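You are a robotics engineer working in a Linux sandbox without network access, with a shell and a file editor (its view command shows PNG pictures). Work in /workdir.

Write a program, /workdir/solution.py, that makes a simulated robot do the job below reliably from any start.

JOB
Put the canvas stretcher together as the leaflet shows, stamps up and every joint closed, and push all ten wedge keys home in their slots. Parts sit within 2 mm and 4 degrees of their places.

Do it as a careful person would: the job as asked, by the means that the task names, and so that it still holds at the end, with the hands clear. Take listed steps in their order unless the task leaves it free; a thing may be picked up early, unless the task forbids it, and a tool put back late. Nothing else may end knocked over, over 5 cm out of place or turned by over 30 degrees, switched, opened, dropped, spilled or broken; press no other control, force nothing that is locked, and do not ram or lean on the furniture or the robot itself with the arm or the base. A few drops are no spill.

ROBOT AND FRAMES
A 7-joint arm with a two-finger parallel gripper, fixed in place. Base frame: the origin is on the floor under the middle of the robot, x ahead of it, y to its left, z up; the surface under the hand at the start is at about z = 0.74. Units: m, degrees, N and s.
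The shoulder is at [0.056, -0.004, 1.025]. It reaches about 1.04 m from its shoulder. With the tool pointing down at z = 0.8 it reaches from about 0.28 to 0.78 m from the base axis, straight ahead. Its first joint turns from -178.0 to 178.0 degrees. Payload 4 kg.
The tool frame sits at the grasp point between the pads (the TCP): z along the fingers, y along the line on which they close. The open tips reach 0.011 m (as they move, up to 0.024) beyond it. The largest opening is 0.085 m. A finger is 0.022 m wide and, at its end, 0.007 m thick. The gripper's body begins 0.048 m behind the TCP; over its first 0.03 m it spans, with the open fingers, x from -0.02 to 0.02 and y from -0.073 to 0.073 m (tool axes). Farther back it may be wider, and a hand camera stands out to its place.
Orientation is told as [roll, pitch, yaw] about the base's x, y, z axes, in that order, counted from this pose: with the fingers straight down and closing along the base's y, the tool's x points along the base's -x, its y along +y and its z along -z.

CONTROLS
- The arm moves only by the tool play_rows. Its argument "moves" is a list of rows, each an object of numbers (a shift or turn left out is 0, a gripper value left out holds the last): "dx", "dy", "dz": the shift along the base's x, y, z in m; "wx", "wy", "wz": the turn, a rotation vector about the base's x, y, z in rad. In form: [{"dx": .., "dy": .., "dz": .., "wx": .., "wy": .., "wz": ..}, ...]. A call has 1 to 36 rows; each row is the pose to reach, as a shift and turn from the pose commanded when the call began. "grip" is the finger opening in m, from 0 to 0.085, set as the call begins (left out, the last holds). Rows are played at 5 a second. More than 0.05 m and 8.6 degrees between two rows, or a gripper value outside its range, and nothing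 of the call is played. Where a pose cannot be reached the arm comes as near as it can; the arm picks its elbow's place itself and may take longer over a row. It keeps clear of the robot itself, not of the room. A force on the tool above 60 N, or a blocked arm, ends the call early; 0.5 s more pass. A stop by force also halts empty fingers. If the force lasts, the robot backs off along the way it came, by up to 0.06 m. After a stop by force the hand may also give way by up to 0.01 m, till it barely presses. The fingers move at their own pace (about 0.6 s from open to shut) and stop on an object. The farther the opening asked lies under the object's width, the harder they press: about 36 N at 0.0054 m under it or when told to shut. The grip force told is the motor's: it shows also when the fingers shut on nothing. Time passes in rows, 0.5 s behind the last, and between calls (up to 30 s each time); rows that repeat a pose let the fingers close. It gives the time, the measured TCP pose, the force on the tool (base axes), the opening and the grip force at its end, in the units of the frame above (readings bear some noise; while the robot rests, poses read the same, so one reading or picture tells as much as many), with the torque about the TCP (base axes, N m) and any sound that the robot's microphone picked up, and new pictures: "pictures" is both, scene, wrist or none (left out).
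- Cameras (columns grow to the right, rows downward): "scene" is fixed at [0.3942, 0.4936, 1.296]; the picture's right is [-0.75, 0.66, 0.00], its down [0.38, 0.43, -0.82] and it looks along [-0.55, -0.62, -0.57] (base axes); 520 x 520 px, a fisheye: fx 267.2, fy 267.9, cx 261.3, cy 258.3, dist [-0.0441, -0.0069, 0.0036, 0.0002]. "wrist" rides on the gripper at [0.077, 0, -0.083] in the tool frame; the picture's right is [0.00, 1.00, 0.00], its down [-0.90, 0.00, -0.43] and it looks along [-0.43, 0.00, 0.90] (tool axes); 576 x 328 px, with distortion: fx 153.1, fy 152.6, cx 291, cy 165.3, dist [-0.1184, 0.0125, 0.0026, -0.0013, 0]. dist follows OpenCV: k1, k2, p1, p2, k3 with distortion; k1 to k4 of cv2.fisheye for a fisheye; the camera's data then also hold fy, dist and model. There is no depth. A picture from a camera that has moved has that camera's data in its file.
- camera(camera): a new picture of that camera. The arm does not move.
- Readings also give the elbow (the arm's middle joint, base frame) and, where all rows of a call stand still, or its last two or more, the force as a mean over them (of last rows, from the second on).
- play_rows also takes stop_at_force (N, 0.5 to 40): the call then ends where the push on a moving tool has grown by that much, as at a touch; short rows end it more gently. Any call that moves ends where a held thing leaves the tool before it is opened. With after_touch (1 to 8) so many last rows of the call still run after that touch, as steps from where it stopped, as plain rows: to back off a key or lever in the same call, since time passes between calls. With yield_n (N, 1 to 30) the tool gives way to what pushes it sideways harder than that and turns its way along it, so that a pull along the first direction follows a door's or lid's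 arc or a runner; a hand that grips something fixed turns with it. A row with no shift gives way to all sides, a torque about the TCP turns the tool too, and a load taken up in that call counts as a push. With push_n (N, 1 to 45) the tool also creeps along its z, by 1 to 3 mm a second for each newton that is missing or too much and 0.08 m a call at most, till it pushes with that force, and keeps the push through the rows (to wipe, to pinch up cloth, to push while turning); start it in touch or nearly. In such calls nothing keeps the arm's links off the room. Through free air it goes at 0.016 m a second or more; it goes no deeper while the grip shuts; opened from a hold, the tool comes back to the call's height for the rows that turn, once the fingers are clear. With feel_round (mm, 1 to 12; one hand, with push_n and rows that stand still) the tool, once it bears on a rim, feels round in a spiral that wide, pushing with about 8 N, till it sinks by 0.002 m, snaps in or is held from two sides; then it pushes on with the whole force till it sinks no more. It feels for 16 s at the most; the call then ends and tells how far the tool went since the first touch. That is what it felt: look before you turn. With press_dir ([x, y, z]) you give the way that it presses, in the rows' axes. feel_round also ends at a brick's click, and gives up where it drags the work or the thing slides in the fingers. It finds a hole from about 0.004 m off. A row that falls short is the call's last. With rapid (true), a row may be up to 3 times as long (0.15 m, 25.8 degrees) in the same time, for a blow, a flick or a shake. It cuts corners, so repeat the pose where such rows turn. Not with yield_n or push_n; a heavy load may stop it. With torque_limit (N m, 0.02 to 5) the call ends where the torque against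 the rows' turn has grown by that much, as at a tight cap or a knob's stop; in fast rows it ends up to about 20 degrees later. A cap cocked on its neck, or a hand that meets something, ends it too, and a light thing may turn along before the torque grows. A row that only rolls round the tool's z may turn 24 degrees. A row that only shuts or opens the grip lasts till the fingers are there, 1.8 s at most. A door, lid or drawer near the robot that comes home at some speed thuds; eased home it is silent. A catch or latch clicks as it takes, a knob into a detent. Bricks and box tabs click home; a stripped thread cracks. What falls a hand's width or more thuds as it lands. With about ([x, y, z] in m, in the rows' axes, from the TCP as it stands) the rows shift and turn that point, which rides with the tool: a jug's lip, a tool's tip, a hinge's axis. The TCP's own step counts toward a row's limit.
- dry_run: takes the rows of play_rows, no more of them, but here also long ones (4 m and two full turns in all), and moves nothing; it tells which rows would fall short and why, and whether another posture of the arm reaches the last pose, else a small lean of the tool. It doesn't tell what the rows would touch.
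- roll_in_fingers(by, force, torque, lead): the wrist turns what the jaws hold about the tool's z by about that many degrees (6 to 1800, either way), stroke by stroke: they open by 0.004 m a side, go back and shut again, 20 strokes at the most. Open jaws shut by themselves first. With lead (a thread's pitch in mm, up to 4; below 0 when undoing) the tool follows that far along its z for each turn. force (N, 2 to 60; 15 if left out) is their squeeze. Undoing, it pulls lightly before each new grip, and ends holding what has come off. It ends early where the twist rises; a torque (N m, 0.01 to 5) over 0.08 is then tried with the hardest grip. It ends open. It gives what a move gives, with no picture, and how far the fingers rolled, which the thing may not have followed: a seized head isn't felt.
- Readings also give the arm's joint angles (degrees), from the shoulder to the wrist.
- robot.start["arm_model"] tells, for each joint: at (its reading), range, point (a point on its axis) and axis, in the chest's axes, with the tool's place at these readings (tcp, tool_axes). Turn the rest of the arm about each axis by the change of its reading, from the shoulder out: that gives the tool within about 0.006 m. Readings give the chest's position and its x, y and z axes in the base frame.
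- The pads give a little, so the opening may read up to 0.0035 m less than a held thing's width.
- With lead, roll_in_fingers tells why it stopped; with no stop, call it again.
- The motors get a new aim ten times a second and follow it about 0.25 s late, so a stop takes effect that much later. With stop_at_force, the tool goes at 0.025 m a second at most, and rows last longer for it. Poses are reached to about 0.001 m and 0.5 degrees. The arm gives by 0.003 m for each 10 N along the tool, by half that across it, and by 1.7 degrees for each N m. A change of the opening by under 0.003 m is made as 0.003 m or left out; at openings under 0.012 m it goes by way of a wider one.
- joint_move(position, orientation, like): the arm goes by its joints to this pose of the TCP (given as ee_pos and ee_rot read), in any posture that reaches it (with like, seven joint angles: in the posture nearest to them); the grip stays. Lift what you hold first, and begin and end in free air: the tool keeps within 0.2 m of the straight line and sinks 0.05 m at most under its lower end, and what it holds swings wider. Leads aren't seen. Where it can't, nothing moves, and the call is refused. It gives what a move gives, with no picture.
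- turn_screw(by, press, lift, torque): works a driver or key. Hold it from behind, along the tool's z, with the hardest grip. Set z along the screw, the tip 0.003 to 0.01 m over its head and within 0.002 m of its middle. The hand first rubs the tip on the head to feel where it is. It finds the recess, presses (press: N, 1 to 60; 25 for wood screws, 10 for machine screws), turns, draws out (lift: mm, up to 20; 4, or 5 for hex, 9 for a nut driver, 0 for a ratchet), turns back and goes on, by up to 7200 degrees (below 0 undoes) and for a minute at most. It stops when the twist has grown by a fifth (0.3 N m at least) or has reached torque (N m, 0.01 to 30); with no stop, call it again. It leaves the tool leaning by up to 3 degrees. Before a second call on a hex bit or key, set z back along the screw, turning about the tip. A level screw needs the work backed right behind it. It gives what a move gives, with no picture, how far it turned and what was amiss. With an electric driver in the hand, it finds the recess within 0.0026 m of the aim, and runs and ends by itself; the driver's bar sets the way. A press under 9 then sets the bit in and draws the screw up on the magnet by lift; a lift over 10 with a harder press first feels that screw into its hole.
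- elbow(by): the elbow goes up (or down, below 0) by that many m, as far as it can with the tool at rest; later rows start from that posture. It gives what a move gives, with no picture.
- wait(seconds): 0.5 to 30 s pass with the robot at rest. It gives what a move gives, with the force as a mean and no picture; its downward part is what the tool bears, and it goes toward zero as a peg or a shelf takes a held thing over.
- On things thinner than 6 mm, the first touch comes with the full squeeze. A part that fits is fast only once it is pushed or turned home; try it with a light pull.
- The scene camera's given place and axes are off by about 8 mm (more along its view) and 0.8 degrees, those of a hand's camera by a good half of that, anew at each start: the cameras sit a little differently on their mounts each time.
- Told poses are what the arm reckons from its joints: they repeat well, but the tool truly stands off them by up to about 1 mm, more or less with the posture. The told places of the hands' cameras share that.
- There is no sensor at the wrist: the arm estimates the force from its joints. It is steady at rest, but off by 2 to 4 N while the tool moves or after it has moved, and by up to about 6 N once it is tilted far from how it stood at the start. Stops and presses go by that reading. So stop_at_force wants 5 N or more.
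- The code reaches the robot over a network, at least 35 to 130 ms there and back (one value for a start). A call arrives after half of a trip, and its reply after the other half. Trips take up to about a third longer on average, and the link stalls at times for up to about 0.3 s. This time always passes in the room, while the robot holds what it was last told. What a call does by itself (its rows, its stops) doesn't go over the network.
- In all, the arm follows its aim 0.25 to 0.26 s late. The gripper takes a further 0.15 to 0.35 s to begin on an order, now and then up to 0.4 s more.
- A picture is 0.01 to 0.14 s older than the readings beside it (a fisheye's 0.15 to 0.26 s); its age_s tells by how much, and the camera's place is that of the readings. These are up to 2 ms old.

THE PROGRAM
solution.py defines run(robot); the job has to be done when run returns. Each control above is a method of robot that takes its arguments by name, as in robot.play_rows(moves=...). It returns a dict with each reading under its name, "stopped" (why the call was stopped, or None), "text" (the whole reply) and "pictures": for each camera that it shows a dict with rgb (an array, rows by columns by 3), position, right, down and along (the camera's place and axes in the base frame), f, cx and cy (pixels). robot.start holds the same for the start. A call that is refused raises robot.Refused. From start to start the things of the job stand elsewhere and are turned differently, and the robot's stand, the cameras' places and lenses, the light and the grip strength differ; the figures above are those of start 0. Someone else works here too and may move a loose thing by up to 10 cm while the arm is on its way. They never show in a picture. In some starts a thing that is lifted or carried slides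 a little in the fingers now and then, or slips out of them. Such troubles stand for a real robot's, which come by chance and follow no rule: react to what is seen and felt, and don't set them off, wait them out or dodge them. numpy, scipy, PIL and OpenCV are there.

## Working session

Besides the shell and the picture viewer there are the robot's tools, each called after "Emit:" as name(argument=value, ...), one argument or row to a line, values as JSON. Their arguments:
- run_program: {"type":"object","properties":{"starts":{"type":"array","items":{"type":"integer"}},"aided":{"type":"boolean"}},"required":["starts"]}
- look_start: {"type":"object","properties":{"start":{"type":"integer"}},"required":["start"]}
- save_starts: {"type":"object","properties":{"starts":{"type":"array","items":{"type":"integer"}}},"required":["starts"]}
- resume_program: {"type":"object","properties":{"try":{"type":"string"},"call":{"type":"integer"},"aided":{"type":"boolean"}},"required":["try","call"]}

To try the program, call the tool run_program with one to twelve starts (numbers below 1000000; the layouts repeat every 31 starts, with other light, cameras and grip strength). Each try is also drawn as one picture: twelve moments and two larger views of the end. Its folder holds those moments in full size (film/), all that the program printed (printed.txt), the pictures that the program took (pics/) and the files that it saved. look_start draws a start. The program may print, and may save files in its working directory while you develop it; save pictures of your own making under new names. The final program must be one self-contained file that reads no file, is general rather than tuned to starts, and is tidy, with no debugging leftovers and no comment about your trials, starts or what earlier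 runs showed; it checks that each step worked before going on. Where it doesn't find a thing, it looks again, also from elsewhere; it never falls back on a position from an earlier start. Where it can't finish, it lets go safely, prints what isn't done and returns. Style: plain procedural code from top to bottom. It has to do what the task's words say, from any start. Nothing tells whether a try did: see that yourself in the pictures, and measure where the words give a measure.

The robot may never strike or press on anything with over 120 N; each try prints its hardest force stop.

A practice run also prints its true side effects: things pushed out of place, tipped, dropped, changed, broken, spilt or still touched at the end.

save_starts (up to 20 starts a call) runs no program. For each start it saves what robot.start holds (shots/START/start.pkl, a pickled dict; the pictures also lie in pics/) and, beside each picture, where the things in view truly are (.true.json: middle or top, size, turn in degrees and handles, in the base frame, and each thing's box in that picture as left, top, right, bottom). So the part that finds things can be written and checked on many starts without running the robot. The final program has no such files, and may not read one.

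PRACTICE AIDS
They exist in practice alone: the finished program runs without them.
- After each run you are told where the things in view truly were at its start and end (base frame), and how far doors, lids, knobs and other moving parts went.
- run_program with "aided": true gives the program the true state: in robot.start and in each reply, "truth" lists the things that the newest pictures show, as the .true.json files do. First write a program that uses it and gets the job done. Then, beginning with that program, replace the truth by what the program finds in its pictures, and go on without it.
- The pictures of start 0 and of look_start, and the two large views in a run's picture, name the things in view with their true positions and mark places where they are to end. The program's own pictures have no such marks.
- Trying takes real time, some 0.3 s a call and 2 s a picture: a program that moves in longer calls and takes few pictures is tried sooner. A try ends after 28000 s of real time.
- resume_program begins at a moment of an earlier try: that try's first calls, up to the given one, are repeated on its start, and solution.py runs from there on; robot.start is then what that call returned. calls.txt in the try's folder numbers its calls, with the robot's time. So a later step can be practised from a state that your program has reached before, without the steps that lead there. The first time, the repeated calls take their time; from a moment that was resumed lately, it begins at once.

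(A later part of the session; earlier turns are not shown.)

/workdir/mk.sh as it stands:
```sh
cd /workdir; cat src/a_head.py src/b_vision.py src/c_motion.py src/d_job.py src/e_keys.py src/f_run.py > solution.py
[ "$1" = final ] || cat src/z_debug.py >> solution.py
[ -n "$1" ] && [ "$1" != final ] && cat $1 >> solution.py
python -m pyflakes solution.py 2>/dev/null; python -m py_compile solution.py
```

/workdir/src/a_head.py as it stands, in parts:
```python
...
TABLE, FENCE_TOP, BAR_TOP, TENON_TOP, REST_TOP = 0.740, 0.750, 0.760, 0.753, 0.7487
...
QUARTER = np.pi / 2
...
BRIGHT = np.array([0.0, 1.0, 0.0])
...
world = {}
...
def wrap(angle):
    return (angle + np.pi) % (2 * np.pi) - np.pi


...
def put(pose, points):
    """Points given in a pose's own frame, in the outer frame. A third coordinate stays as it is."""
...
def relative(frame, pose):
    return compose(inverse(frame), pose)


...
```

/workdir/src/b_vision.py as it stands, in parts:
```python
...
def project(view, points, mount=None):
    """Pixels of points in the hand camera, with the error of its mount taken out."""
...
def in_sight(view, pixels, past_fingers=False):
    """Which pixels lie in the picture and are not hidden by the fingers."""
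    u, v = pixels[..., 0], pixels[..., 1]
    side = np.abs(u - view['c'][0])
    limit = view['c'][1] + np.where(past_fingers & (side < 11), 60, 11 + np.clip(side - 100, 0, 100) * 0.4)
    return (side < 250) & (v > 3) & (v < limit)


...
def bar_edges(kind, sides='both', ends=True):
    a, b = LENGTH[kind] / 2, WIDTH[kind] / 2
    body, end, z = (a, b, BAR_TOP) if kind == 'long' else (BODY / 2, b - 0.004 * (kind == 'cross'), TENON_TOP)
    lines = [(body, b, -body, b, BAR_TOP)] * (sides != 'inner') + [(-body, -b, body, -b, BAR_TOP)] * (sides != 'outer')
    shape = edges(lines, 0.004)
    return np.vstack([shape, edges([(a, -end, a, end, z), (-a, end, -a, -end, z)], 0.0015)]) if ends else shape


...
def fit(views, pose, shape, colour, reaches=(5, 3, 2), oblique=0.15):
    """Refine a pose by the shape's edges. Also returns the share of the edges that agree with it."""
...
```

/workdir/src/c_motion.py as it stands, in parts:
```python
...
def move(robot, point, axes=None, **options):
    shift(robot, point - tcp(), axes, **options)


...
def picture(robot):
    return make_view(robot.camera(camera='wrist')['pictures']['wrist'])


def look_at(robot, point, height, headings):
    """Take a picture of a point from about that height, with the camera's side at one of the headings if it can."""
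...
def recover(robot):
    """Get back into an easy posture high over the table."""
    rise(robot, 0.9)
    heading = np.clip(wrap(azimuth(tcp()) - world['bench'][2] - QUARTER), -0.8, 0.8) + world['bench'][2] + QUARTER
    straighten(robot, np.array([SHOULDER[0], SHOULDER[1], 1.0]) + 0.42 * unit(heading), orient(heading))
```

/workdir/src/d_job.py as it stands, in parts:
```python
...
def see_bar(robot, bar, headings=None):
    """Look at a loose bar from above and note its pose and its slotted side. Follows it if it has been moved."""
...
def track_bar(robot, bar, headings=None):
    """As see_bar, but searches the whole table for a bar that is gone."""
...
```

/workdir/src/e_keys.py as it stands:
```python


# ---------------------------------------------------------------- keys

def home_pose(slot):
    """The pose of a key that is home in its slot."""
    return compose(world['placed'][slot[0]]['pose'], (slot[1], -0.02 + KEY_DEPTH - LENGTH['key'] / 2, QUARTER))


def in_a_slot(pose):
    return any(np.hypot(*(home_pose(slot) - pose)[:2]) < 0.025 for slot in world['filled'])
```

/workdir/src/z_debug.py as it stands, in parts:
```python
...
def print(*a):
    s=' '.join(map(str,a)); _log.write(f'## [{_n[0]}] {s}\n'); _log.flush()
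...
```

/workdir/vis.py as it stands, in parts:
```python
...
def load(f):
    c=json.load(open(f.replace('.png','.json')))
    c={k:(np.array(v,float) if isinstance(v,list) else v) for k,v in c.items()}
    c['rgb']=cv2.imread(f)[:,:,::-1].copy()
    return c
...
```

```bash
cd /workdir; cat src/d_job.py
```

```text
# ---------------------------------------------------------------- where things are

def high_view(robot, heading, distance, lean):
    straighten(robot, np.array([SHOULDER[0], SHOULDER[1], 1.07]) + distance * unit(heading), orient(heading, (lean, 0)))
    return picture(robot)


def search_fence(robot):
    views = []
    for distance, lean in ((0.42, 0.2), (0.48, 0.35)):
        for pair in ((-30, 15), (55, -70), (-110, 100)):
            views += [high_view(robot, np.radians(heading), distance, lean) for heading in pair]
            bench = find_fence(views)
            if bench is not None:
                return bench
    raise RuntimeError('the fence was not found')


def survey(robot):
    """Pictures of the whole table."""
    rise(robot, 0.9)
    ahead = world['bench'][2] + QUARTER
    return ([high_view(robot, ahead + np.radians(side), 0.32, 0.0) for side in (-60, -20, 20, 60)]
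            + [high_view(robot, ahead + np.radians(side), 0.53, 0.33) for side in (50, 17, -17, -50)])


def take_stock(views):
    """Note the loose bars and keys that the pictures of the whole table show."""
    middle, size = on_bench((np.mean(TABLE_X), np.mean(TABLE_Y), 0)), (1.45, 0.75)
    placed = list(world['placed'].values())
    bars = [bar for bar in find_bars(views, middle, size)
            if all(part_distance(p, spine(bar['kind'], bar['pose'])).min() > 0 for p in placed)]
    world['bars'] = []
    for kind, count in (('long', 2), ('short', 2), ('cross', 1)):
        count -= sum(p['kind'] == kind for p in placed)
        world['bars'] += [bar for bar in bars if bar['kind'] == kind][:count]
    keys = [key for key in find_keys(views, middle, size, 0.002) if not in_a_slot(key['pose'])]
    world['keys'] = [key for key in keys if key['score'] > 0.45][:len(SLOTS) - len(world['filled'])]
    return len(world['bars']) + len(placed) == len(PLACES) and len(world['keys']) + len(world['filled']) == len(SLOTS)


def calibrate(robot):
    """Find the hand camera's true place by looking at a bar from several sides."""
    centre = on_bench((0.175, -0.15, 0))
    for bar in sorted(world['bars'], key=lambda b: np.hypot(*(b['pose'] - centre)[:2])):
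        ahead = azimuth(bar['pose'])
        views = [look_at(robot, bar['pose'], height, [ahead + np.radians(turn)])
                 for turn, height in ((-125, 0.16), (-75, 0.26), (-25, 0.16), (25, 0.26), (75, 0.16), (125, 0.22))]
        world['mount'] = np.zeros(7)
        near = [b for b in find_bars(views, bar['pose'], (0.6, 0.6)) if b['score'] > 0.6]
        if near:
            count, error = fit_mount(views, near)
            print('camera mount', np.round(world['mount'], 4), count, round(error, 2))
            if count > 250 and error < 0.35:
                return
    raise RuntimeError('the hand camera could not be calibrated')


def see_bar(robot, bar, headings=None):
    """Look at a loose bar from above and note its pose and its slotted side. Follows it if it has been moved."""
    kind = bar['kind']
    others = [p for p in world['bars'] + list(world['placed'].values()) if p is not bar]
    height = {'long': 0.3, 'short': 0.23, 'cross': 0.2}[kind]
    for attempt in range(5):
        pose = bar['pose']
        view = look_at(robot, pose, height, headings or [pose[2], pose[2] + np.pi])
        found = [b for b in find_bars([view], pose, (LENGTH[kind] + 0.3, 0.45)) if b['kind'] == kind and b['score'] > 0.5
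                 and all(p['kind'] != kind or np.hypot(*(p['pose'] - b['pose'])[:2]) > 0.025 for p in others)]
        if not found:
            if height > 0.34:
                return None
            height = 0.36
            continue
        seen = min(found, key=lambda b: np.hypot(*(b['pose'] - pose)[:2]))['pose']
        seen, share = fit([view], seen, bar_edges(kind), BRIGHT)
        side = stamp_side([view], seen) if kind != 'cross' else np.cos(seen[2] - pose[2])
        bar['pose'] = compose(seen, (0, 0, np.pi * (side < 0)))
        close = np.hypot(*(seen - pose)[:2]) < 0.025 and abs(np.sin(seen[2] - pose[2])) < 0.2 and height < 0.34
        print(f'  {kind} bar at', np.round(bar['pose'], 4), f'edges {share:.2f} stamp {side:.2f}')
        if close and share > 0.5 and (abs(side) > 0.12 or kind == 'cross'):
            return view
        height = {'long': 0.3, 'short': 0.23, 'cross': 0.2}[kind] - 0.015 * attempt
    return None


def track_bar(robot, bar, headings=None):
    """As see_bar, but searches the whole table for a bar that is gone."""
    for _ in range(3):
        view = see_bar(robot, bar, headings)
        if view is not None:
            return view
        old = world['bars']
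        take_stock(survey(robot))
        for known in sorted(old, key=lambda b: b is bar):
            same = [b for b in world['bars'] if b['kind'] == known['kind']]
            if same:
                seen = min(same, key=lambda b: np.hypot(*(b['pose'] - known['pose'])[:2]))
                world['bars'] = [b for b in world['bars'] if b is not seen]
                known['pose'] = compose(seen['pose'], (0, 0, np.pi * (np.cos(seen['pose'][2] - known['pose'][2]) < 0)))
        world['bars'] = old
    raise RuntimeError(f'a {bar["kind"]} bar was not found')


# ---------------------------------------------------------------- carrying bars

def obstacle_distance(points, but=None):
    """Distance from the nearest bar or key, the keys' rests included."""
    bars = [part_distance(p, points) for p in world['bars'] + list(world['placed'].values()) if p is not but]
    keys = [box_distance(key['pose'], 0.048, 0.046, points) for key in world['keys'] if key is not but]
    rests = [box_distance(pose, 0.024, 0.052, points) for pose in world['rests']]
    return np.min(bars + keys + rests + [np.ones(np.shape(points)[:-1])], 0)


def hold_pose(pose, hold):
    """TCP and tool axes that hold a part of this pose. A hold is (offset, turn, lean, opening, tip height)."""
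    offset, turn, lean, opening, height = hold
    axes = orient(pose[2] + turn, lean)
    height += 0.011 * abs(axes[2, 0]) + opening / 2 * abs(axes[2, 1])
    middle = (height + max(height, BAR_TOP)) / 2
    tips = put(pose, (offset, 0, middle)) + axes[:, 2] * (height - middle) / axes[2, 2]
    return tips - finger_reach(opening) * axes[:, 2], axes


def choose_hold(bar, poses, height, offsets, rolls=(0.0,), turns=(0.0, np.pi)):
    """The easiest way to hold a bar at all of the poses, with room for the fingers at the first."""
    width = WIDTH[bar['kind']]
    fingers = np.array([(x, side * (width / 2 + y)) for x in (-0.011, 0, 0.011) for y in (0.004, 0.012) for side in (-1, 1)])
    options = []
    for rank, offset in enumerate(offsets):
        points = put(poses[0], fingers + (offset, 0))
        tips = height if fence_distance(points).min() > 0.004 else max(height, FENCE_TOP + 0.0025)
        base = 0.08 * rank + 20 * (tips - height) + 400 * max(0, 0.003 - obstacle_distance(points, bar).min())
        for turn in turns:
            for forward in (0, 0.12, 0.24, 0.36, 0.48, 0.6, -0.12, -0.24):
                for left in rolls:
                    hold = (offset, turn, (forward, left), width, tips)
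                    places = [hold_pose(pose, hold) for pose in poses]
                    worst = max(strain(p + UP * up, axes) for p, axes in places for up in (0, 0.035))
                    cost = (base + 1.5 * abs(forward) + 5 * abs(left) + 1.5 * worst + 10 * max(0, worst - 0.9)
                            + max(wound(p, pose[2] + turn) for (p, _), pose in zip(places, poses)))
                    options.append((cost, worst, hold))
    return min(options, key=lambda option: option[0])


def grasp_bar(robot, bar, hold):
    """Go down on a bar and shut the fingers. Tells whether they hold it."""
    point, axes = hold_pose(bar['pose'], hold)
    width = hold[3]
    down = axes[:, 2] / -axes[2, 2]
    opening = width + 0.011 + 0.03 * abs(hold[2][1])
    if not travel(robot, point - down * (0.805 - point[2]), axes, grip=float(opening)):
        recover(robot)
        return False
    move(robot, point - down * (BAR_TOP + 0.005 - hold[4]), axes)
    if not feel(robot, point - tcp(), 7):
        grip(robot, 0)
        if -0.004 < now['opening'] - width < 0.002 + 0.02 * abs(hold[2][1]):
            return True
    print('  the bar is not between the fingers')
    let_go(robot, opening)
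    return False


def let_go(robot, opening):
    grip(robot, opening)
    axes = tool()
    shift(robot, axes[:, 2] / axes[2, 2] * 0.03)
    rise(robot)


def holding(width):
    return now['opening'] > width - 0.005


def carry_bar(robot, bar, goal, hold):
    """Lift a bar, carry it low over the others and lay it down. Tells whether it got there."""
    if not grasp_bar(robot, bar, hold):
        return False
    width, start = hold[3], bar['pose']
    point, axes = hold_pose(goal, hold)
    about = axes.T @ (np.array([*goal[:2], point[2]]) - point)
    shift(robot, UP * 0.04, step=0.015)
    arrived = holding(width) and travel(robot, point + UP * 0.04, axes, LENGTH[bar['kind']] / 2 + 0.005, 0.03, about)
    if arrived and holding(width):
        move(robot, point + UP * 0.024, axes)
    if not holding(width):
        print('  the bar has slipped out')
        bar['pose'] = np.array([*(tcp() + tool() @ about)[:2], heading_and_lean(tool())[0] - hold[1]])
        rise(robot, 0.85)
        return False
    if not arrived or feel(robot, -UP * 0.034) and tcp()[2] > point[2] + 0.009:
        print('  the bar cannot be laid down there')
        point, axes = hold_pose(start, hold)
        move(robot, np.array([*tcp()[:2], point[2] + 0.04]))
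        travel(robot, point + UP * 0.04, axes, LENGTH[bar['kind']] / 2 + 0.005, 0.03, about)
        feel(robot, -UP * 0.05)
        let_go(robot, width + 0.012)
        return False
    bar['pose'] = np.array(goal, float)
    let_go(robot, width + 0.011 + 0.03 * abs(hold[2][1]))
    return True


def carrying_hold(bar, goal):
    offsets = (0, 0.02, -0.02, 0.04, -0.04) + (0.06, -0.06) * (bar['kind'] == 'long')
    best = choose_hold(bar, [bar['pose'], goal], TABLE + 0.003, offsets)
    if best[1] > 0.9:
        best = choose_hold(bar, [bar['pose'], goal], TABLE + 0.003, offsets, (0, 0.1, -0.1, 0.2, -0.2, 0.3, -0.3))
    return best


def free_places(bar):
    """Poses where a bar is out of the way and easy to reach, the best first."""
    kind = bar['kind']
    grid = np.stack(np.meshgrid(np.arange(*TABLE_X, 0.015), np.arange(*TABLE_Y, 0.015)), -1).reshape(-1, 2)
    centres = put(world['bench'], grid)
    distance = np.linalg.norm(centres - SHOULDER[:2], axis=1)
    centres, distance = centres[(distance > 0.31) & (distance < 0.68)], distance[(distance > 0.31) & (distance < 0.68)]
    left, right, front = world['leaflet']
    found = []
    for angle in bar['pose'][2] + np.radians(np.arange(-90, 90, 15)):
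        points = centres[:, None] + spine(kind, (0, 0, angle))
        x, y = np.moveaxis(put(inverse(world['bench']), points), -1, 0)
        room = np.min([obstacle_distance(points, bar), fence_distance(points),
                       box_distance(on_bench((0.178, -0.14, 0)), 0.37, 0.32, points),
                       np.max([left - x, x - right, front - y], 0) - 0.03,
                       x - TABLE_X[0], TABLE_X[1] - x, y - TABLE_Y[0] + 0.005], 0).min(1) - WIDTH[kind] / 2
        cost = (np.linalg.norm(centres - bar['pose'][:2], axis=1) + 0.05 * abs(angle - bar['pose'][2])
                + 25 * np.maximum(0, 0.035 - room) + 2 * np.maximum(0, distance - 0.6))
        found += [(cost[i], np.array([*centres[i], angle])) for i in np.argsort(cost)[:4] if room[i] > 0.012]
    return [pose for _, pose in sorted(found, key=lambda f: f[0])]


def park(robot, bar):
    """Lay a bar aside, within easy reach."""
    for _ in range(4):
        track_bar(robot, bar)
        options = []
        for goal in free_places(bar)[:16]:
            options.append((*carrying_hold(bar, goal), goal))
            if options[-1][1] < 0.9:
                break
        if not options:
            break
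        _, _, hold, goal = min(options, key=lambda option: option[1])
        print(f'laying a {bar["kind"]} bar aside')
        if carry_bar(robot, bar, goal, hold):
            return
    raise RuntimeError(f'a {bar["kind"]} bar could not be laid aside')


def ready_pose(name):
    """Where a bar is laid before it is slid into its place, in the bench frame."""
    return np.array(PLACES[name]) + {'far': (0.022, -0.02, 0), 'left': (0.02, -0.055, 0), 'right': (0.003, -0.055, 0),
                                     'middle': (0.002, -0.035, 0), 'near': (0.002, -0.053, 0)}[name]


def in_the_way(bar, name):
    lane = np.vstack([spine(bar['kind'], on_bench(pose)) for pose in (PLACES[name], ready_pose(name))])
    return [other for other in world['bars']
            if other is not bar and part_distance(other, lane).min() < WIDTH[bar['kind']] / 2 + 0.017]


def bring(robot, bar, name):
    """Get a bar to lie ready in front of its place, the right way round. Returns the last picture of it."""
    ready = on_bench(ready_pose(name))
    for _ in range(8):
        for other in in_the_way(bar, name):
            park(robot, other)
        there = np.hypot(*(bar['pose'] - ready)[:2]) < 0.04
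        view = track_bar(robot, bar, [world['bench'][2] + QUARTER] if there and name in ('middle', 'far') else None)
        if bar['kind'] == 'cross' and np.cos(bar['pose'][2] - ready[2]) < 0:
            bar['pose'] = compose(bar['pose'], (0, 0, np.pi))
        x, y, angle = relative(world['bench'], bar['pose']) - ready_pose(name)
        if name == 'far' and np.hypot(x, y) < 0.05 and abs(wrap(angle)) < 0.1:
            return view
        if abs(x) < 0.012 and -0.02 < y < 0.008 and abs(wrap(angle)) < 0.06:
            return view
        goals = [ready] + [compose(ready, (0, 0, np.pi))] * (bar['kind'] == 'cross')
        _, worst, hold, goal = min(((*carrying_hold(bar, goal), goal) for goal in goals), key=lambda option: option[0])
        if worst > 0.9 and radius(bar['pose']) > 0.68 or hold[2][1]:
            park(robot, bar)
        else:
            carry_bar(robot, bar, goal, hold)
    raise RuntimeError(f'the {name} bar could not be laid ready')


# ---------------------------------------------------------------- joining bars

def bench_axes():
    return unit(world['bench'][2]), unit(world['bench'][2] + QUARTER)


def bench_x(point):
    return put(inverse(world['bench']), point[:2])[0]


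def bench_y(point):
    return put(inverse(world['bench']), point[:2])[1]


def held_point(local):
    return tcp() + tool() @ local


def take_for_sliding(robot, bar, name, offsets, height):
    """Grip a bar that lies ready and square it with the bench.

    Returns the tool axes to keep, and the bar's middle in the tool's axes."""
    goal = on_bench(PLACES[name])
    hold = choose_hold(bar, [bar['pose'], goal], height, offsets, turns=(0.0,) if name == 'middle' else (0.0, np.pi))[2]
    if not grasp_bar(robot, bar, hold):
        return None, None
    middle = tool().T @ (np.array([*bar['pose'][:2], TABLE + 0.01]) - tcp()) * (1, 0, 1)
    axes = hold_pose(goal, hold)[1]
    shift(robot, held_point(middle) - tcp() - axes @ middle - UP * 0.001, axes)
    return axes, middle


def slide_to(robot, local, axes, x, y, step=0.01):
    """Slide the held bar on the table until a point of it is at (x, y) of the bench."""
    right, ahead = bench_axes()
    point = tcp() + axes @ local
    shift(robot, right * (x - bench_x(point)) + ahead * (y - bench_y(point)), axes, step)


def press(robot, direction, distance, force=7):
    """Slide the held bar until it meets something, and bear on the table again."""
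    for _ in range(4):
        before = tcp()
        if not feel(robot, direction * distance, force):
            return False
        gone = (tcp() - before) @ direction
        distance = max(0.008, distance - gone)
        shift(robot, -UP * 0.0008)
        if gone < 0.0012:
            break
    return True


def note_placed(bar, name, pose):
    world['bars'] = [b for b in world['bars'] if b is not bar]
    bar['pose'] = pose
    world['placed'][name] = bar


def lay_first_bar(robot, bar):
    """Slide the first long bar into the fence's corner, leaving a little play at its end."""
    right, ahead = bench_axes()
    for _ in range(4):
        bring(robot, bar, 'far')
        axes, middle = take_for_sliding(robot, bar, 'far', (0, 0.03, -0.03, 0.06, -0.06), FENCE_TOP + 0.0025)
        if axes is None:
            continue
        slide_to(robot, middle, axes, 0.178, -0.023)
        press(robot, -right, 0.012)
        shift(robot, right * 0.002)
        press(robot, ahead, 0.012)
        let_go(robot, 0.05)
        track_bar(robot, bar, [world['bench'][2] + QUARTER])
        x, y, angle = relative(on_bench(PLACES['far']), bar['pose'])
        print(f'first long bar: {1000 * x:.1f} and {1000 * y:.1f} mm from the corner, {np.degrees(angle):.2f} degrees')
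        if -0.001 < x < 0.005 and abs(y) < 0.003 and abs(angle) < 0.015:
            return note_placed(bar, 'far', bar['pose'])
    raise RuntimeError('the first long bar is not in the corner')


def see_placed(view, name, sides='both', ends=False):
    bar = world['placed'][name]
    pose, share = fit([view], bar['pose'], bar_edges(bar['kind'], sides, ends), BRIGHT)
    if share > 0.25:
        bar['pose'] = pose
    return share > 0.25


def see_far_bar(robot):
    view = look_at(robot, world['placed']['far']['pose'], 0.19, [world['bench'][2] + QUARTER])
    see_placed(view, 'far', ends=True)
    return world['placed']['far']['pose']


def find_way_in(robot, local, axes, x, face, step=0.0007):
    """Slide a point of the held bar through the mouth of a joint at (x, face), trying to both sides of x."""
    right, ahead = bench_axes()
    for side in (0, 1, -1, 0, 2, -2, 1, -1, 3, -3, 4, -4):
        lane = x + side * step
        slide_to(robot, local, axes, lane, face - 0.007)
        lag = 0.0
        while lag < 0.003:
            point = held_point(local)
            if bench_y(point) > face + 0.004:
                return True
            free = bench_y(point) < face - 0.0005
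            lag += 0.002 - shift(robot, ahead * 0.002 + right * (lane - bench_x(point)) * free, axes if free else None) @ ahead
        print(f'  the tenon missed at {1000 * (lane - x):.1f} mm')
        face = 0.5 * (face + bench_y(held_point(local)))
        shift(robot, -ahead * lag)
    return False


def join_bar(robot, bar, name):
    """Slide a short bar or the crossbar into the first long bar."""
    right, ahead = bench_axes()
    length = LENGTH[bar['kind']]
    for attempt in range(4):
        bring(robot, bar, name)
        far = see_far_bar(robot)
        x = bench_x(far) + PLACES[name][0] - 0.175 + {'left': -0.001, 'right': 0.001, 'middle': 0}[name]
        face = bench_y(far) - 0.02
        forward = np.sign(unit(bar['pose'][2]) @ ahead)
        offsets = (0.04, 0.02) if name == 'middle' else (0, 0.02 * forward, -0.02 * forward)
        axes, middle = take_for_sliding(robot, bar, name, offsets, FENCE_TOP + 0.0025 if name == 'left' else TABLE + 0.003)
        if axes is None:
            continue
        tip = middle + axes.T @ ahead * length / 2
        entered = find_way_in(robot, tip, axes, x, face)
        if entered:
            press(robot, ahead, (length - BODY) / 2 + 0.004)
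        gap = face - BODY / 2 - bench_y(held_point(middle))
        print(f'{name} bar: {1000 * gap:.1f} mm short of its place')
        if entered and gap < 0.0025:
            pose = np.array([*held_point(middle)[:2], on_bench(PLACES[name])[2]])
            let_go(robot, WIDTH[bar['kind']] + 0.01)
            return note_placed(bar, name, pose)
        slide_to(robot, tip, axes, bench_x(held_point(tip)), face - 0.015)
        slide_to(robot, middle, axes, *ready_pose(name)[:2])
        bar['pose'] = np.array([*held_point(middle)[:2], bar['pose'][2]])
        let_go(robot, WIDTH[bar['kind']] + 0.01)
    raise RuntimeError(f'the {name} bar would not go into the long bar')


def near_end_x(name):
    bar = world['placed'][name]
    ends = put(bar['pose'], [(end * LENGTH[bar['kind']] / 2, 0) for end in (-1, 1)])
    return bench_x(min(ends, key=bench_y))


def close_frame(robot, bar):
    """Slide the second long bar onto the three tenons."""
    right, ahead = bench_axes()
    for attempt in range(4):
        bring(robot, bar, 'near')
        view = look_at(robot, on_bench((0.177, -0.2, 0)), 0.22, [world['bench'][2] + QUARTER, world['bench'][2] - QUARTER])
        for name in ('left', 'right', 'middle'):
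            see_placed(view, name, 'both' if name == 'middle' else 'outer')
        bar['pose'] = fit([view], bar['pose'], bar_edges('long'), BRIGHT)[0]
        left_x, middle_x, right_x = [near_end_x(name) for name in ('left', 'middle', 'right')]
        home = bench_y(world['placed']['far']['pose']) - 0.2
        print(f'tenons at {1000 * left_x:.1f}, {1000 * middle_x:.1f} and {1000 * right_x:.1f} mm')
        axes, middle = take_for_sliding(robot, bar, 'near', (-0.045, 0.045, -0.07, 0.07), TABLE + 0.003)
        if axes is None:
            continue
        entered = find_way_in(robot, middle, axes, (left_x + right_x) / 2, home - 0.04, 0.001)
        entered = entered and find_way_in(robot, middle, axes, middle_x, home - 0.018)
        if entered:
            press(robot, ahead, 0.02)
        gap = home - bench_y(held_point(middle))
        print(f'second long bar: {1000 * gap:.1f} mm short of its place')
        if entered and gap < 0.003:
            pose = np.array([*held_point(middle)[:2], on_bench(PLACES['near'])[2]])
            let_go(robot, 0.05)
            return note_placed(bar, 'near', pose)
        slide_to(robot, middle, axes, bench_x(held_point(middle)), ready_pose('near')[1])
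        bar['pose'] = np.array([*held_point(middle)[:2], bar['pose'][2]])
        let_go(robot, 0.05)
    raise RuntimeError('the second long bar would not go onto the tenons')


def push(robot, point, heading, tip_height, start, distance, force):
    """Push at a point with the edge of the shut fingers, from start before it to distance past it at most."""
    direction = unit(heading)
    options = []
    for turn in (0, np.pi):
        for forward in (0, 0.1, -0.1, 0.2, -0.2):
            axes = orient(heading + turn, (forward, 0))
            tips = np.array([*point[:2], tip_height + 0.011 * abs(forward)]) - direction * (0.011 + start)
            place = tips - finger_reach(0) * axes[:, 2]
            options.append((2 * abs(forward) + strain(place, axes) + wound(place, heading + turn), place, axes))
    _, place, axes = min(options, key=lambda option: option[0])
    rise(robot)
    if not travel(robot, place + UP * (0.805 - place[2]), axes, grip=0.0):
        return recover(robot)
    move(robot, place + UP * (BAR_TOP + 0.005 - tip_height), axes)
    if not feel(robot, place - tcp(), 6):
        feel(robot, direction * (start + distance), force)
        shift(robot, -direction * 0.004)
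    rise(robot)


def see_frame(robot):
    """Measure the five bars. Returns how far the worst one is from its place, reckoned from the first."""
    ahead = world['bench'][2] + QUARTER
    view = look_at(robot, on_bench((0.175, -0.125, 0)), 0.27, [ahead])
    seen = [see_placed(view, name, 'both' if name == 'middle' else 'outer', name in ('far', 'near')) for name in PLACES]
    frame = compose(world['placed']['far']['pose'], inverse(PLACES['far']))
    worst = 0.0 if all(seen) else 1.0
    for name, bar in world['placed'].items():
        x, y, angle = relative(compose(frame, PLACES[name]), bar['pose'])
        if bar['kind'] != 'long':
            bar['pose'] = compose(bar['pose'], (-x, 0, 0))
            x = 0
        worst = max(worst, abs(x), abs(y) + abs(angle) * LENGTH[bar['kind']] / 2)
        print(f'  {name} {1000 * x:.1f} {1000 * y:.1f} {np.degrees(angle):.2f}')
    return worst


def tighten(robot):
    """Push the frame together against the fence until every joint is closed."""
    ahead = world['bench'][2] + QUARTER
    for _ in range(3):
        for name in ('near', 'right', 'near'):
            point = put(world['placed'][name]['pose'], (0, 0.02))
            push(robot, point, ahead if name == 'near' else ahead + QUARTER, TABLE + 0.004, 0.01, 0.02, 10)
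        worst = see_frame(robot)
        print(f'frame: the worst bar is {1000 * worst:.1f} mm from its place')
        if worst < 0.0014:
            return
    raise RuntimeError('the joints would not close')


def build_frame(robot):
    def effort(bar, name):
        x, y, angle = relative(on_bench(PLACES[name]), bar['pose'])
        return np.hypot(x, y) + 0.1 * abs(np.sin(angle)) + len(in_the_way(bar, name))

    def loose(kind):
        return [bar for bar in world['bars'] if bar['kind'] == kind]

    lay_first_bar(robot, min(loose('long'), key=lambda bar: effort(bar, 'far')))
    while loose('short'):
        join_bar(robot, *min(((bar, name) for bar in loose('short') for name in ('left', 'right')
                              if name not in world['placed']), key=lambda choice: effort(*choice)))
    join_bar(robot, loose('cross')[0], 'middle')
    close_frame(robot, loose('long')[0])
    tighten(robot)
```

```bash
cd /workdir; cat t1.py; ls runs/014_start5 runs/014_start5/pics | head -120; grep -n "##" runs/014_start5/log.txt | tail -30
```

```text
import sys,time,glob,json
exec(open('src/a_head.py').read()+open('src/b_vision.py').read())
import vis
def views_of(d,a=1,b=13): return [make_view(vis.load(f)) for f in sorted(glob.glob(d+'/pics/*wrist.png'))[a:b]]
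NM={'long stretcher bar':'long','short stretcher bar':'short','crossbar':'cross','wedge key':'key'}
if __name__=='__main__':
  for d in sorted(glob.glob('runs/01[23]_*')):
    V=views_of(d); T=[t for t in json.load(open(d+'/truth.json')) if t['name'] in NM]
    world['mount']=np.zeros(7); t0=time.time()
    world['bench']=find_fence(V); t1=time.time(); world['leaflet']=find_leaflet(V)
    print(d,world['bench'].round(3),'sh',put(inverse(world['bench']),SHOULDER[:2]).round(3),'leaf',np.round(world['leaflet'],3))
    c=on_bench((0.175,-0.02,0))
    B=find_bars(V,c,(1.45,0.75)); t2=time.time(); K=find_keys(V,c,(1.45,0.75),0.002); t3=time.time()
    def show(p):
        t=min(T,key=lambda t:np.hypot(*(p['pose'][:2]-t['centre'][:2])));e=np.hypot(*(p['pose'][:2]-t['centre'][:2]))
        da=np.degrees(p['pose'][2])-t['yaw']-(90 if p['kind']=='key' else 0); da=(da+180)%360-180 if p['kind']=='key' else (da+90)%180-90
        return f"{p['kind'][0]}{p['score']:.2f}"+(f"({e*1000:.0f},{da:.0f})" if e<0.015 and NM[t['name']]==p['kind'] else f"FALSE{relative(world['bench'],p['pose']).round(2)}")
    print('  ',' '.join(map(show,B+K)),'t %.1f %.1f %.1f'%(t1-t0,t2-t1,t3-t2))
runs/014_start5:
calls.txt
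film
film.png
log.txt
pics
printed.txt
solution.py
w_0032_build_frame.pkl
w_0056_join_bar.pkl
w_end.pkl

runs/014_start5/pics:
000_scene.json
000_scene.png
000_wrist.json
000_wrist.png
003_wrist.json
003_wrist.png
005_wrist.json
005_wrist.png
008_wrist.json
008_wrist.png
010_wrist.json
010_wrist.png
012_wrist.json
012_wrist.png
015_wrist.json
015_wrist.png
017_wrist.json
017_wrist.png
019_wrist.json
019_wrist.png
022_wrist.json
022_wrist.png
024_wrist.json
024_wrist.png
027_wrist.json
027_wrist.png
029_wrist.json
029_wrist.png
031_wrist.json
031_wrist.png
034_wrist.json
034_wrist.png
036_wrist.json
036_wrist.png
038_wrist.json
038_wrist.png
041_wrist.json
041_wrist.png
065_wrist.json
065_wrist.png
068_wrist.json
068_wrist.png
070_wrist.json
070_wrist.png
073_wrist.json
073_wrist.png
075_wrist.json
075_wrist.png
077_wrist.json
077_wrist.png
080_wrist.json
080_wrist.png
083_wrist.json
083_wrist.png
086_wrist.json
086_wrist.png
088_wrist.json
088_wrist.png
091_wrist.json
091_wrist.png
093_wrist.json
093_wrist.png
095_wrist.json
095_wrist.png
098_wrist.json
098_wrist.png
100_wrist.json
100_wrist.png
103_wrist.json
103_wrist.png
105_wrist.json
105_wrist.png
107_wrist.json
107_wrist.png
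109_wrist.json
109_wrist.png
112_wrist.json
112_wrist.png
115_wrist.json
115_wrist.png
117_wrist.json
117_wrist.png
120_wrist.json
120_wrist.png
122_wrist.json
122_wrist.png
124_wrist.json
124_wrist.png
127_wrist.json
127_wrist.png
129_wrist.json
129_wrist.png
131_wrist.json
131_wrist.png
134_wrist.json
134_wrist.png
136_wrist.json
136_wrist.png
138_wrist.json
138_wrist.png
140_wrist.json
140_wrist.png
142_wrist.json
142_wrist.png
146_wrist.json
146_wrist.png
148_wrist.json
65:## [32] camera mount [ 0.0054  0.0028  0.0112  0.0077 -0.0014 -0.009   0.0142] 898 0.13
66:## [32] bench [ 0.5406  0.2575 -1.5673] leaflet [-0.057  0.367  0.044] 10 keys
71:## [34]   long bar at [ 0.4868  0.0512 -1.5765] edges 1.00 stamp -0.76
112:## [54]   long bar at [ 0.5213  0.0796 -1.565 ] edges 0.99 stamp -0.76
117:## [56]   long bar at [ 0.5211  0.0796 -1.5624] edges 1.00 stamp -0.70
118:## [56] first long bar: 2.9 and -0.1 mm from the corner, 0.28 degrees
127:## [60]   short bar at [ 0.3859 -0.2446  3.041 ] edges 1.00 stamp 0.65
136:## [64]   short bar at [ 0.3855 -0.244   3.0329] edges 1.00 stamp 0.65
183:## [87]   short bar at [ 0.3858 -0.2449  3.0398] edges 1.00 stamp 0.45
192:## [91]   short bar at [ 0.3857 -0.2446  3.0361] edges 1.00 stamp 0.55
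239:## [114]   short bar at [ 0.3861 -0.2441  3.0368] edges 1.00 stamp 0.54
248:## [118]   short bar at [ 0.3858 -0.2443  3.0405] edges 1.00 stamp 0.50
287:## [137] not done: a short bar was not found
```

```bash
cd /workdir; sed -n 118,140p runs/014_start5/log.txt | cut -c1-260; python - <<'E'
import cv2,numpy as np
a=[cv2.imread(f'runs/014_start5/pics/{n}_wrist.png') for n in('088','091','093','095')]
cv2.imwrite('v/a.png',np.vstack([np.hstack(a[:2]),np.hstack(a[2:])]))
E
```

```text
## [56] first long bar: 2.9 and -0.1 mm from the corner, 0.28 degrees
57 99.3 travel<look_at<see_bar<track_bar d=[-134.6, -316.8, -69.1] [0.3088, -0.2383, 0.9077] [0.2, 0.2, 173.9] F[0.7, 0.8, -1.1] op0.0503 [-39, 15, 5, 117, -2, 47, 40]  
   T c[0.321, 0.14, 0.75]90/0 l[0.521, 0.079, 0.75]-90/0
58 PIC picture<look_at<see_bar<track_bar<bring
   T s[0.385, -0.245, 0.75]174/0 w[0.231, -0.315, 0.751]-8/0 w[0.283, -0.322, 0.751]-8/0 w[0.334, -0.329, 0.751]-8/0 w[0.386, -0.336, 0.751]-8/0 w[0.437, -0.343, 0.751]-8/0
59 101.3 travel<look_at<see_bar<track_bar d=[0.9, 1.4, 129.3] [0.3098, -0.236, 1.0369] [0.1, 0.0, 173.9] F[1.2, 0.1, -2.3] op0.0503 [-38, 5, 6, 102, 0, 72, 38]  
   T s[0.385, -0.245, 0.75]174/0 w[0.231, -0.315, 0.751]-8/0 w[0.283, -0.322, 0.751]-8/0 w[0.334, -0.329, 0.751]-8/0 w[0.386, -0.336, 0.751]-8/0 w[0.437, -0.343, 0.751]-8/0
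60 PIC picture<look_at<see_bar<track_bar<bring
   T s[0.385, -0.245, 0.75]174/0 w[0.231, -0.315, 0.751]-8/0 w[0.283, -0.322, 0.751]-8/0 w[0.334, -0.329, 0.751]-8/0 w[0.386, -0.336, 0.751]-8/0 w[0.437, -0.343, 0.751]-8/0
## [60]   short bar at [ 0.3859 -0.2446  3.041 ] edges 1.00 stamp 0.65
61 103.6 travel<look_at<see_bar<track_bar d=[-0.5, -0.8, -144.9] [0.3094, -0.2372, 0.8922] [-0.3, -0.5, 174.3] F[0.9, 0.3, -2.4] op0.0503 [-38, 17, 6, 118, -2, 45, 40]  
   T s[0.385, -0.245, 0.75]174/0 w[0.231, -0.315, 0.751]-8/0 w[0.283, -0.322, 0.751]-8/0 w[0.334, -0.329, 0.751]-8/0 w[0.386, -0.336, 0.751]-8/0 w[0.437, -0.343, 0.751]-8/0
62 PIC picture<look_at<see_bar<track_bar<bring
   T s[0.385, -0.245, 0.75]174/0 w[0.231, -0.315, 0.751]-8/0 w[0.283, -0.322, 0.751]-8/0 w[0.334, -0.329, 0.751]-8/0 w[0.386, -0.336, 0.751]-8/0 w[0.437, -0.343, 0.751]-8/0
63 105.7 travel<look_at<see_bar<track_bar d=[-0.1, 0.4, 144.8] [0.3095, -0.2365, 1.0371] [0.1, 0.6, 174.3] F[0.4, 0.0, 1.8] op0.0503 [-37, 5, 6, 102, -1, 71, 39]  
   T s[0.385, -0.245, 0.75]174/0 w[0.231, -0.315, 0.751]-8/0 w[0.283, -0.322, 0.751]-8/0 w[0.334, -0.329, 0.751]-8/0 w[0.386, -0.336, 0.751]-8/0 w[0.437, -0.343, 0.751]-8/0
64 PIC picture<look_at<see_bar<track_bar<bring
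   T s[0.385, -0.245, 0.75]174/0 w[0.231, -0.315, 0.751]-8/0 w[0.283, -0.322, 0.751]-8/0 w[0.334, -0.329, 0.751]-8/0 w[0.386, -0.336, 0.751]-8/0 w[0.437, -0.343, 0.751]-8/0
## [64]   short bar at [ 0.3855 -0.244   3.0329] edges 1.00 stamp 0.65
65 107.9 travel<look_at<see_bar<track_bar d=[-0.6, 0.8, -175.1] [0.3085, -0.2351, 0.8617] [0.2, -0.3, 173.7] F[0.6, 1.2, -0.2] op0.0503 [-40, 20, 4, 121, -1, 38, 39]  
   T s[0.385, -0.245, 0.75]174/0 w[0.231, -0.315, 0.751]-8/0 w[0.283, -0.322, 0.751]-8/0 w[0.334, -0.329, 0.751]-8/0 w[0.386, -0.336, 0.751]-8/0 w[0.437, -0.343, 0.751]-8/0
66 PIC picture<look_at<see_bar<track_bar<bring
   T s[0.385, -0.245, 0.75]174/0 w[0.231, -0.315, 0.751]-8/0 w[0.283, -0.322, 0.751]-8/0 w[0.334, -0.329, 0.751]-8/0 w[0.386, -0.336, 0.751]-8/0 w[0.437, -0.343, 0.751]-8/0
```

View /workdir/v/a.png

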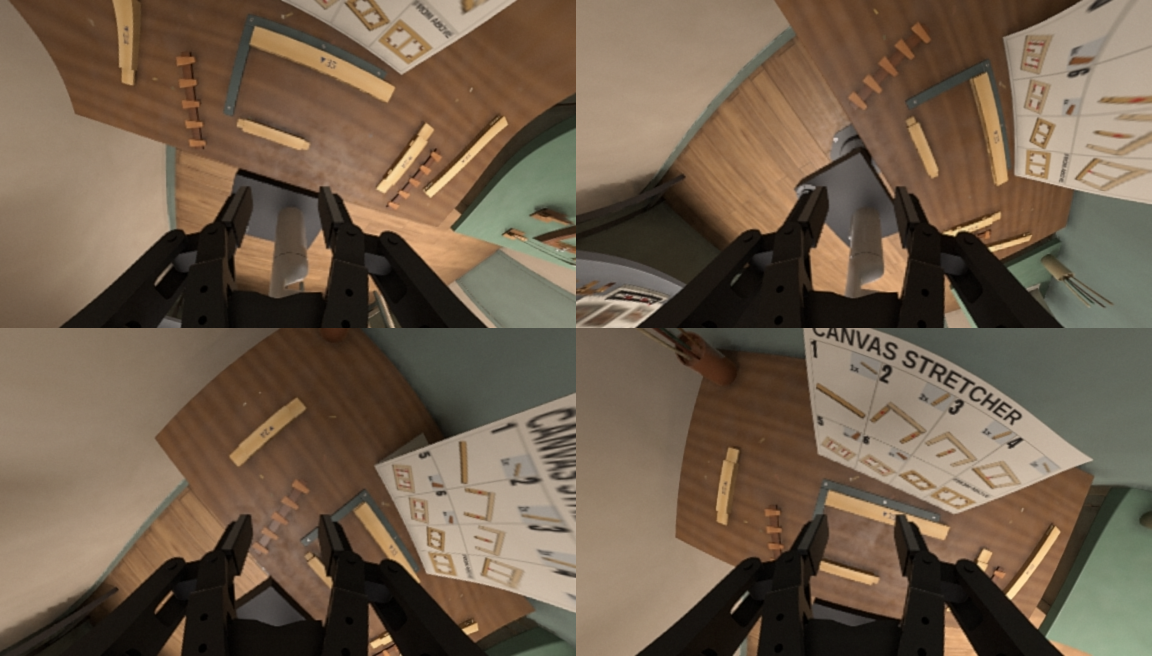

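```bash
cd /workdir; python - <<'E'
import cv2,numpy as np,json,glob
for f in sorted(glob.glob('runs/014_start5/pics/*wrist.json'))[18:30]:
    print(f[-14:],json.load(open(f))['position'])
a=[cv2.imread(f'runs/014_start5/pics/{n}_wrist.png') for n in('073','075','077','080')]
cv2.imwrite('v/a.png',np.vstack([np.hstack(a[:2]),np.hstack(a[2:])]))
E
```

```text
065_wrist.json [0.4876, 0.0512, 1.0594]
068_wrist.json [0.5208, 0.0811, 1.0595]
070_wrist.json [0.3854, -0.2458, 0.9911]
073_wrist.json [0.3865, -0.2444, 1.12]
075_wrist.json [0.3868, -0.2451, 0.975]
077_wrist.json [0.3854, -0.2438, 1.1216]
080_wrist.json [0.3858, -0.2431, 0.9446]
083_wrist.json [0.2573, -0.3431, 1.1541]
086_wrist.json [0.4317, -0.1344, 1.1528]
088_wrist.json [0.4312, 0.1372, 1.153]
091_wrist.json [0.2555, 0.3446, 1.1532]
093_wrist.json [0.4277, 0.4423, 1.1731]
```

View /workdir/v/a.png

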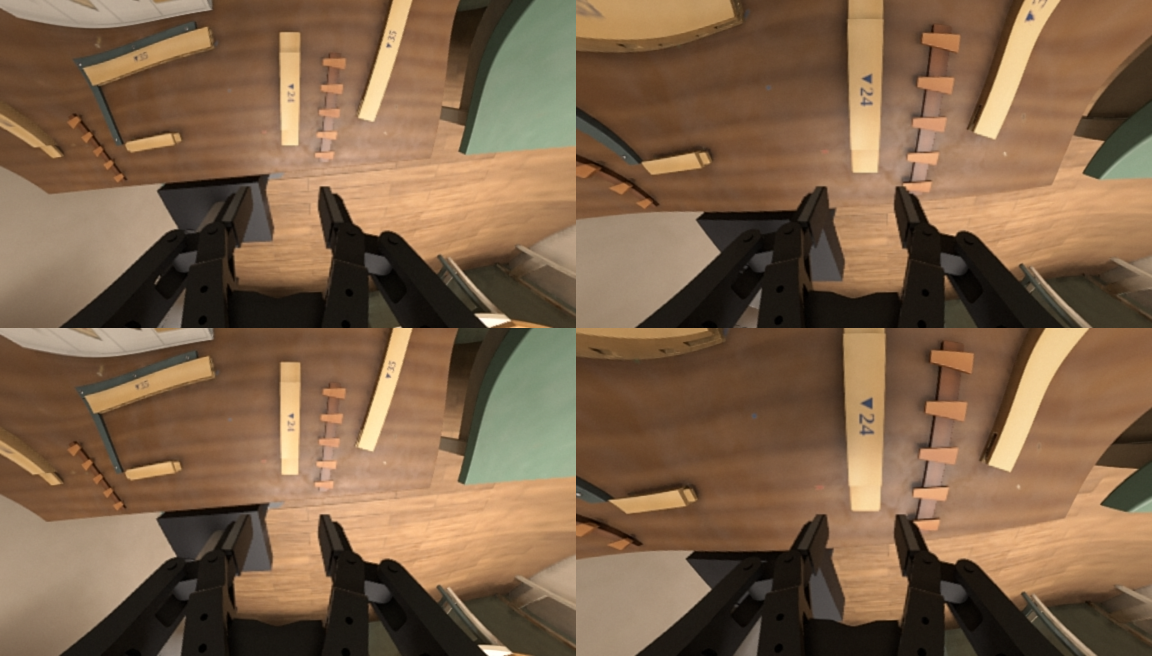

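```bash
cd /workdir; python - <<'E'
import re
s=open('src/d_job.py').read()
s=s.replace("""    height = {'long': 0.3, 'short': 0.23, 'cross': 0.2}[kind]
    for attempt in range(5):
        pose = bar['pose']
        view = look_at(robot, pose, height, headings or [pose[2], pose[2] + np.pi])
""","""    low = height = {'long': 0.24, 'short': 0.2, 'cross': 0.2}[kind]
    for attempt in range(5):
        pose = bar['pose']
        view = look_at(robot, pose, height, [pose[2] + QUARTER, pose[2] - QUARTER])
""")
s=s.replace("""            if height > 0.34:
                return None
            height = 0.36
            continue
""","""            if height > low:
                return None
            height = 0.4
            continue
""")
s=s.replace("abs(np.sin(seen[2] - pose[2])) < 0.2 and height < 0.34","abs(np.sin(seen[2] - pose[2])) < 0.2 and (height <= low or attempt > 2)")
s=s.replace("        height = {'long': 0.3, 'short': 0.23, 'cross': 0.2}[kind] - 0.015 * attempt\n","        height = low - 0.01 * attempt\n")
s=s.replace("def see_bar(robot, bar, headings=None):","def see_bar(robot, bar):").replace("def track_bar(robot, bar, headings=None):","def track_bar(robot, bar):").replace("see_bar(robot, bar, headings)","see_bar(robot, bar)")
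s=s.replace("""        there = np.hypot(*(bar['pose'] - ready)[:2]) < 0.04
        view = track_bar(robot, bar, [world['bench'][2] + QUARTER] if there and name in ('middle', 'far') else None)
""","""        track_bar(robot, bar)
""")
s=s.replace("""            return view
        if abs(x) < 0.012 and -0.02 < y < 0.008 and abs(wrap(angle)) < 0.06:
            return view
""","""            return
        if abs(x) < 0.012 and -0.02 < y < 0.008 and abs(wrap(angle)) < 0.06:
            return
""")
s=s.replace("the right way round. Returns the last picture of it.","the right way round.")
s=s.replace("track_bar(robot, bar, [world['bench'][2] + QUARTER])","track_bar(robot, bar)")
s=s.replace("""        if close and share > 0.5 and (abs(side) > 0.12 or kind == 'cross'):
            return view
""","""        if close and share > 0.5 and (abs(side) > 0.12 or kind == 'cross'):
            return True
""").replace("""            if height > low:
                return None
""","""            if height > low:
                return False
""").replace("""        height = low - 0.01 * attempt
    return None
""","""        height = low - 0.01 * attempt
    return False
""").replace("""        view = see_bar(robot, bar)
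        if view is not None:
            return view
""","""        if see_bar(robot, bar):
            return
""")
s=s.replace("""        recover(robot)
        return False
    move(robot, point - down * (BAR_TOP + 0.005 - hold[4]), axes)
""","""        recover(robot)
        return False
    if not still_there(robot, bar):
        print('  the bar has been moved')
        return False
    move(robot, point - down * (BAR_TOP + 0.005 - hold[4]), axes)
""")
s=s.replace("""def grasp_bar(robot""","""def still_there(robot, bar):
    \"\"\"Check from right above a bar that its edges are where they were.\"\"\"
    view, shape = picture(robot), bar_edges(bar['kind'])
    shape = shape[in_sight(view, project(view, put(bar['pose'], shape[:, :3])))]
    if len(shape) < 10:
        return True
    pose, share = fit([view], bar['pose'], shape, BRIGHT, (5, 3))
    print('  check', np.round(relative(bar['pose'], pose) * (1000, 1000, 57.3), 1), round(share, 2), len(shape))
    return share > 0.35 and abs(relative(bar['pose'], pose)[1]) < 0.003


def grasp_bar(robot""")
open('src/d_job.py','w').write(s)
E
bash mk.sh; grep -n "view" src/d_job.py | head -40
```

```text
5:def high_view(robot, heading, distance, lean):
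11:    views = []
14:            views += [high_view(robot, np.radians(heading), distance, lean) for heading in pair]
15:            bench = find_fence(views)
25:    return ([high_view(robot, ahead + np.radians(side), 0.32, 0.0) for side in (-60, -20, 20, 60)]
26:            + [high_view(robot, ahead + np.radians(side), 0.53, 0.33) for side in (50, 17, -17, -50)])
29:def take_stock(views):
33:    bars = [bar for bar in find_bars(views, middle, size)
39:    keys = [key for key in find_keys(views, middle, size, 0.002) if not in_a_slot(key['pose'])]
49:        views = [look_at(robot, bar['pose'], height, [ahead + np.radians(turn)])
52:        near = [b for b in find_bars(views, bar['pose'], (0.6, 0.6)) if b['score'] > 0.6]
54:            count, error = fit_mount(views, near)
68:        view = look_at(robot, pose, height, [pose[2] + QUARTER, pose[2] - QUARTER])
69:        found = [b for b in find_bars([view], pose, (LENGTH[kind] + 0.3, 0.45)) if b['kind'] == kind and b['score'] > 0.5
77:        seen, share = fit([view], seen, bar_edges(kind), BRIGHT)
78:        side = stamp_side([view], seen) if kind != 'cross' else np.cos(seen[2] - pose[2])
148:    view, shape = picture(robot), bar_edges(bar['kind'])
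149:    shape = shape[in_sight(view, project(view, put(bar['pose'], shape[:, :3])))]
152:    pose, share = fit([view], bar['pose'], shape, BRIGHT, (5, 3))
382:def see_placed(view, name, sides='both', ends=False):
384:    pose, share = fit([view], bar['pose'], bar_edges(bar['kind'], sides, ends), BRIGHT)
391:    view = look_at(robot, world['placed']['far']['pose'], 0.19, [world['bench'][2] + QUARTER])
392:    see_placed(view, 'far', ends=True)
457:        view = look_at(robot, on_bench((0.177, -0.2, 0)), 0.22, [world['bench'][2] + QUARTER, world['bench'][2] - QUARTER])
459:            see_placed(view, name, 'both' if name == 'middle' else 'outer')
460:        bar['pose'] = fit([view], bar['pose'], bar_edges('long'), BRIGHT)[0]
507:    view = look_at(robot, on_bench((0.175, -0.125, 0)), 0.27, [ahead])
508:    seen = [see_placed(view, name, 'both' if name == 'middle' else 'outer', name in ('far', 'near')) for name in PLACES]
```

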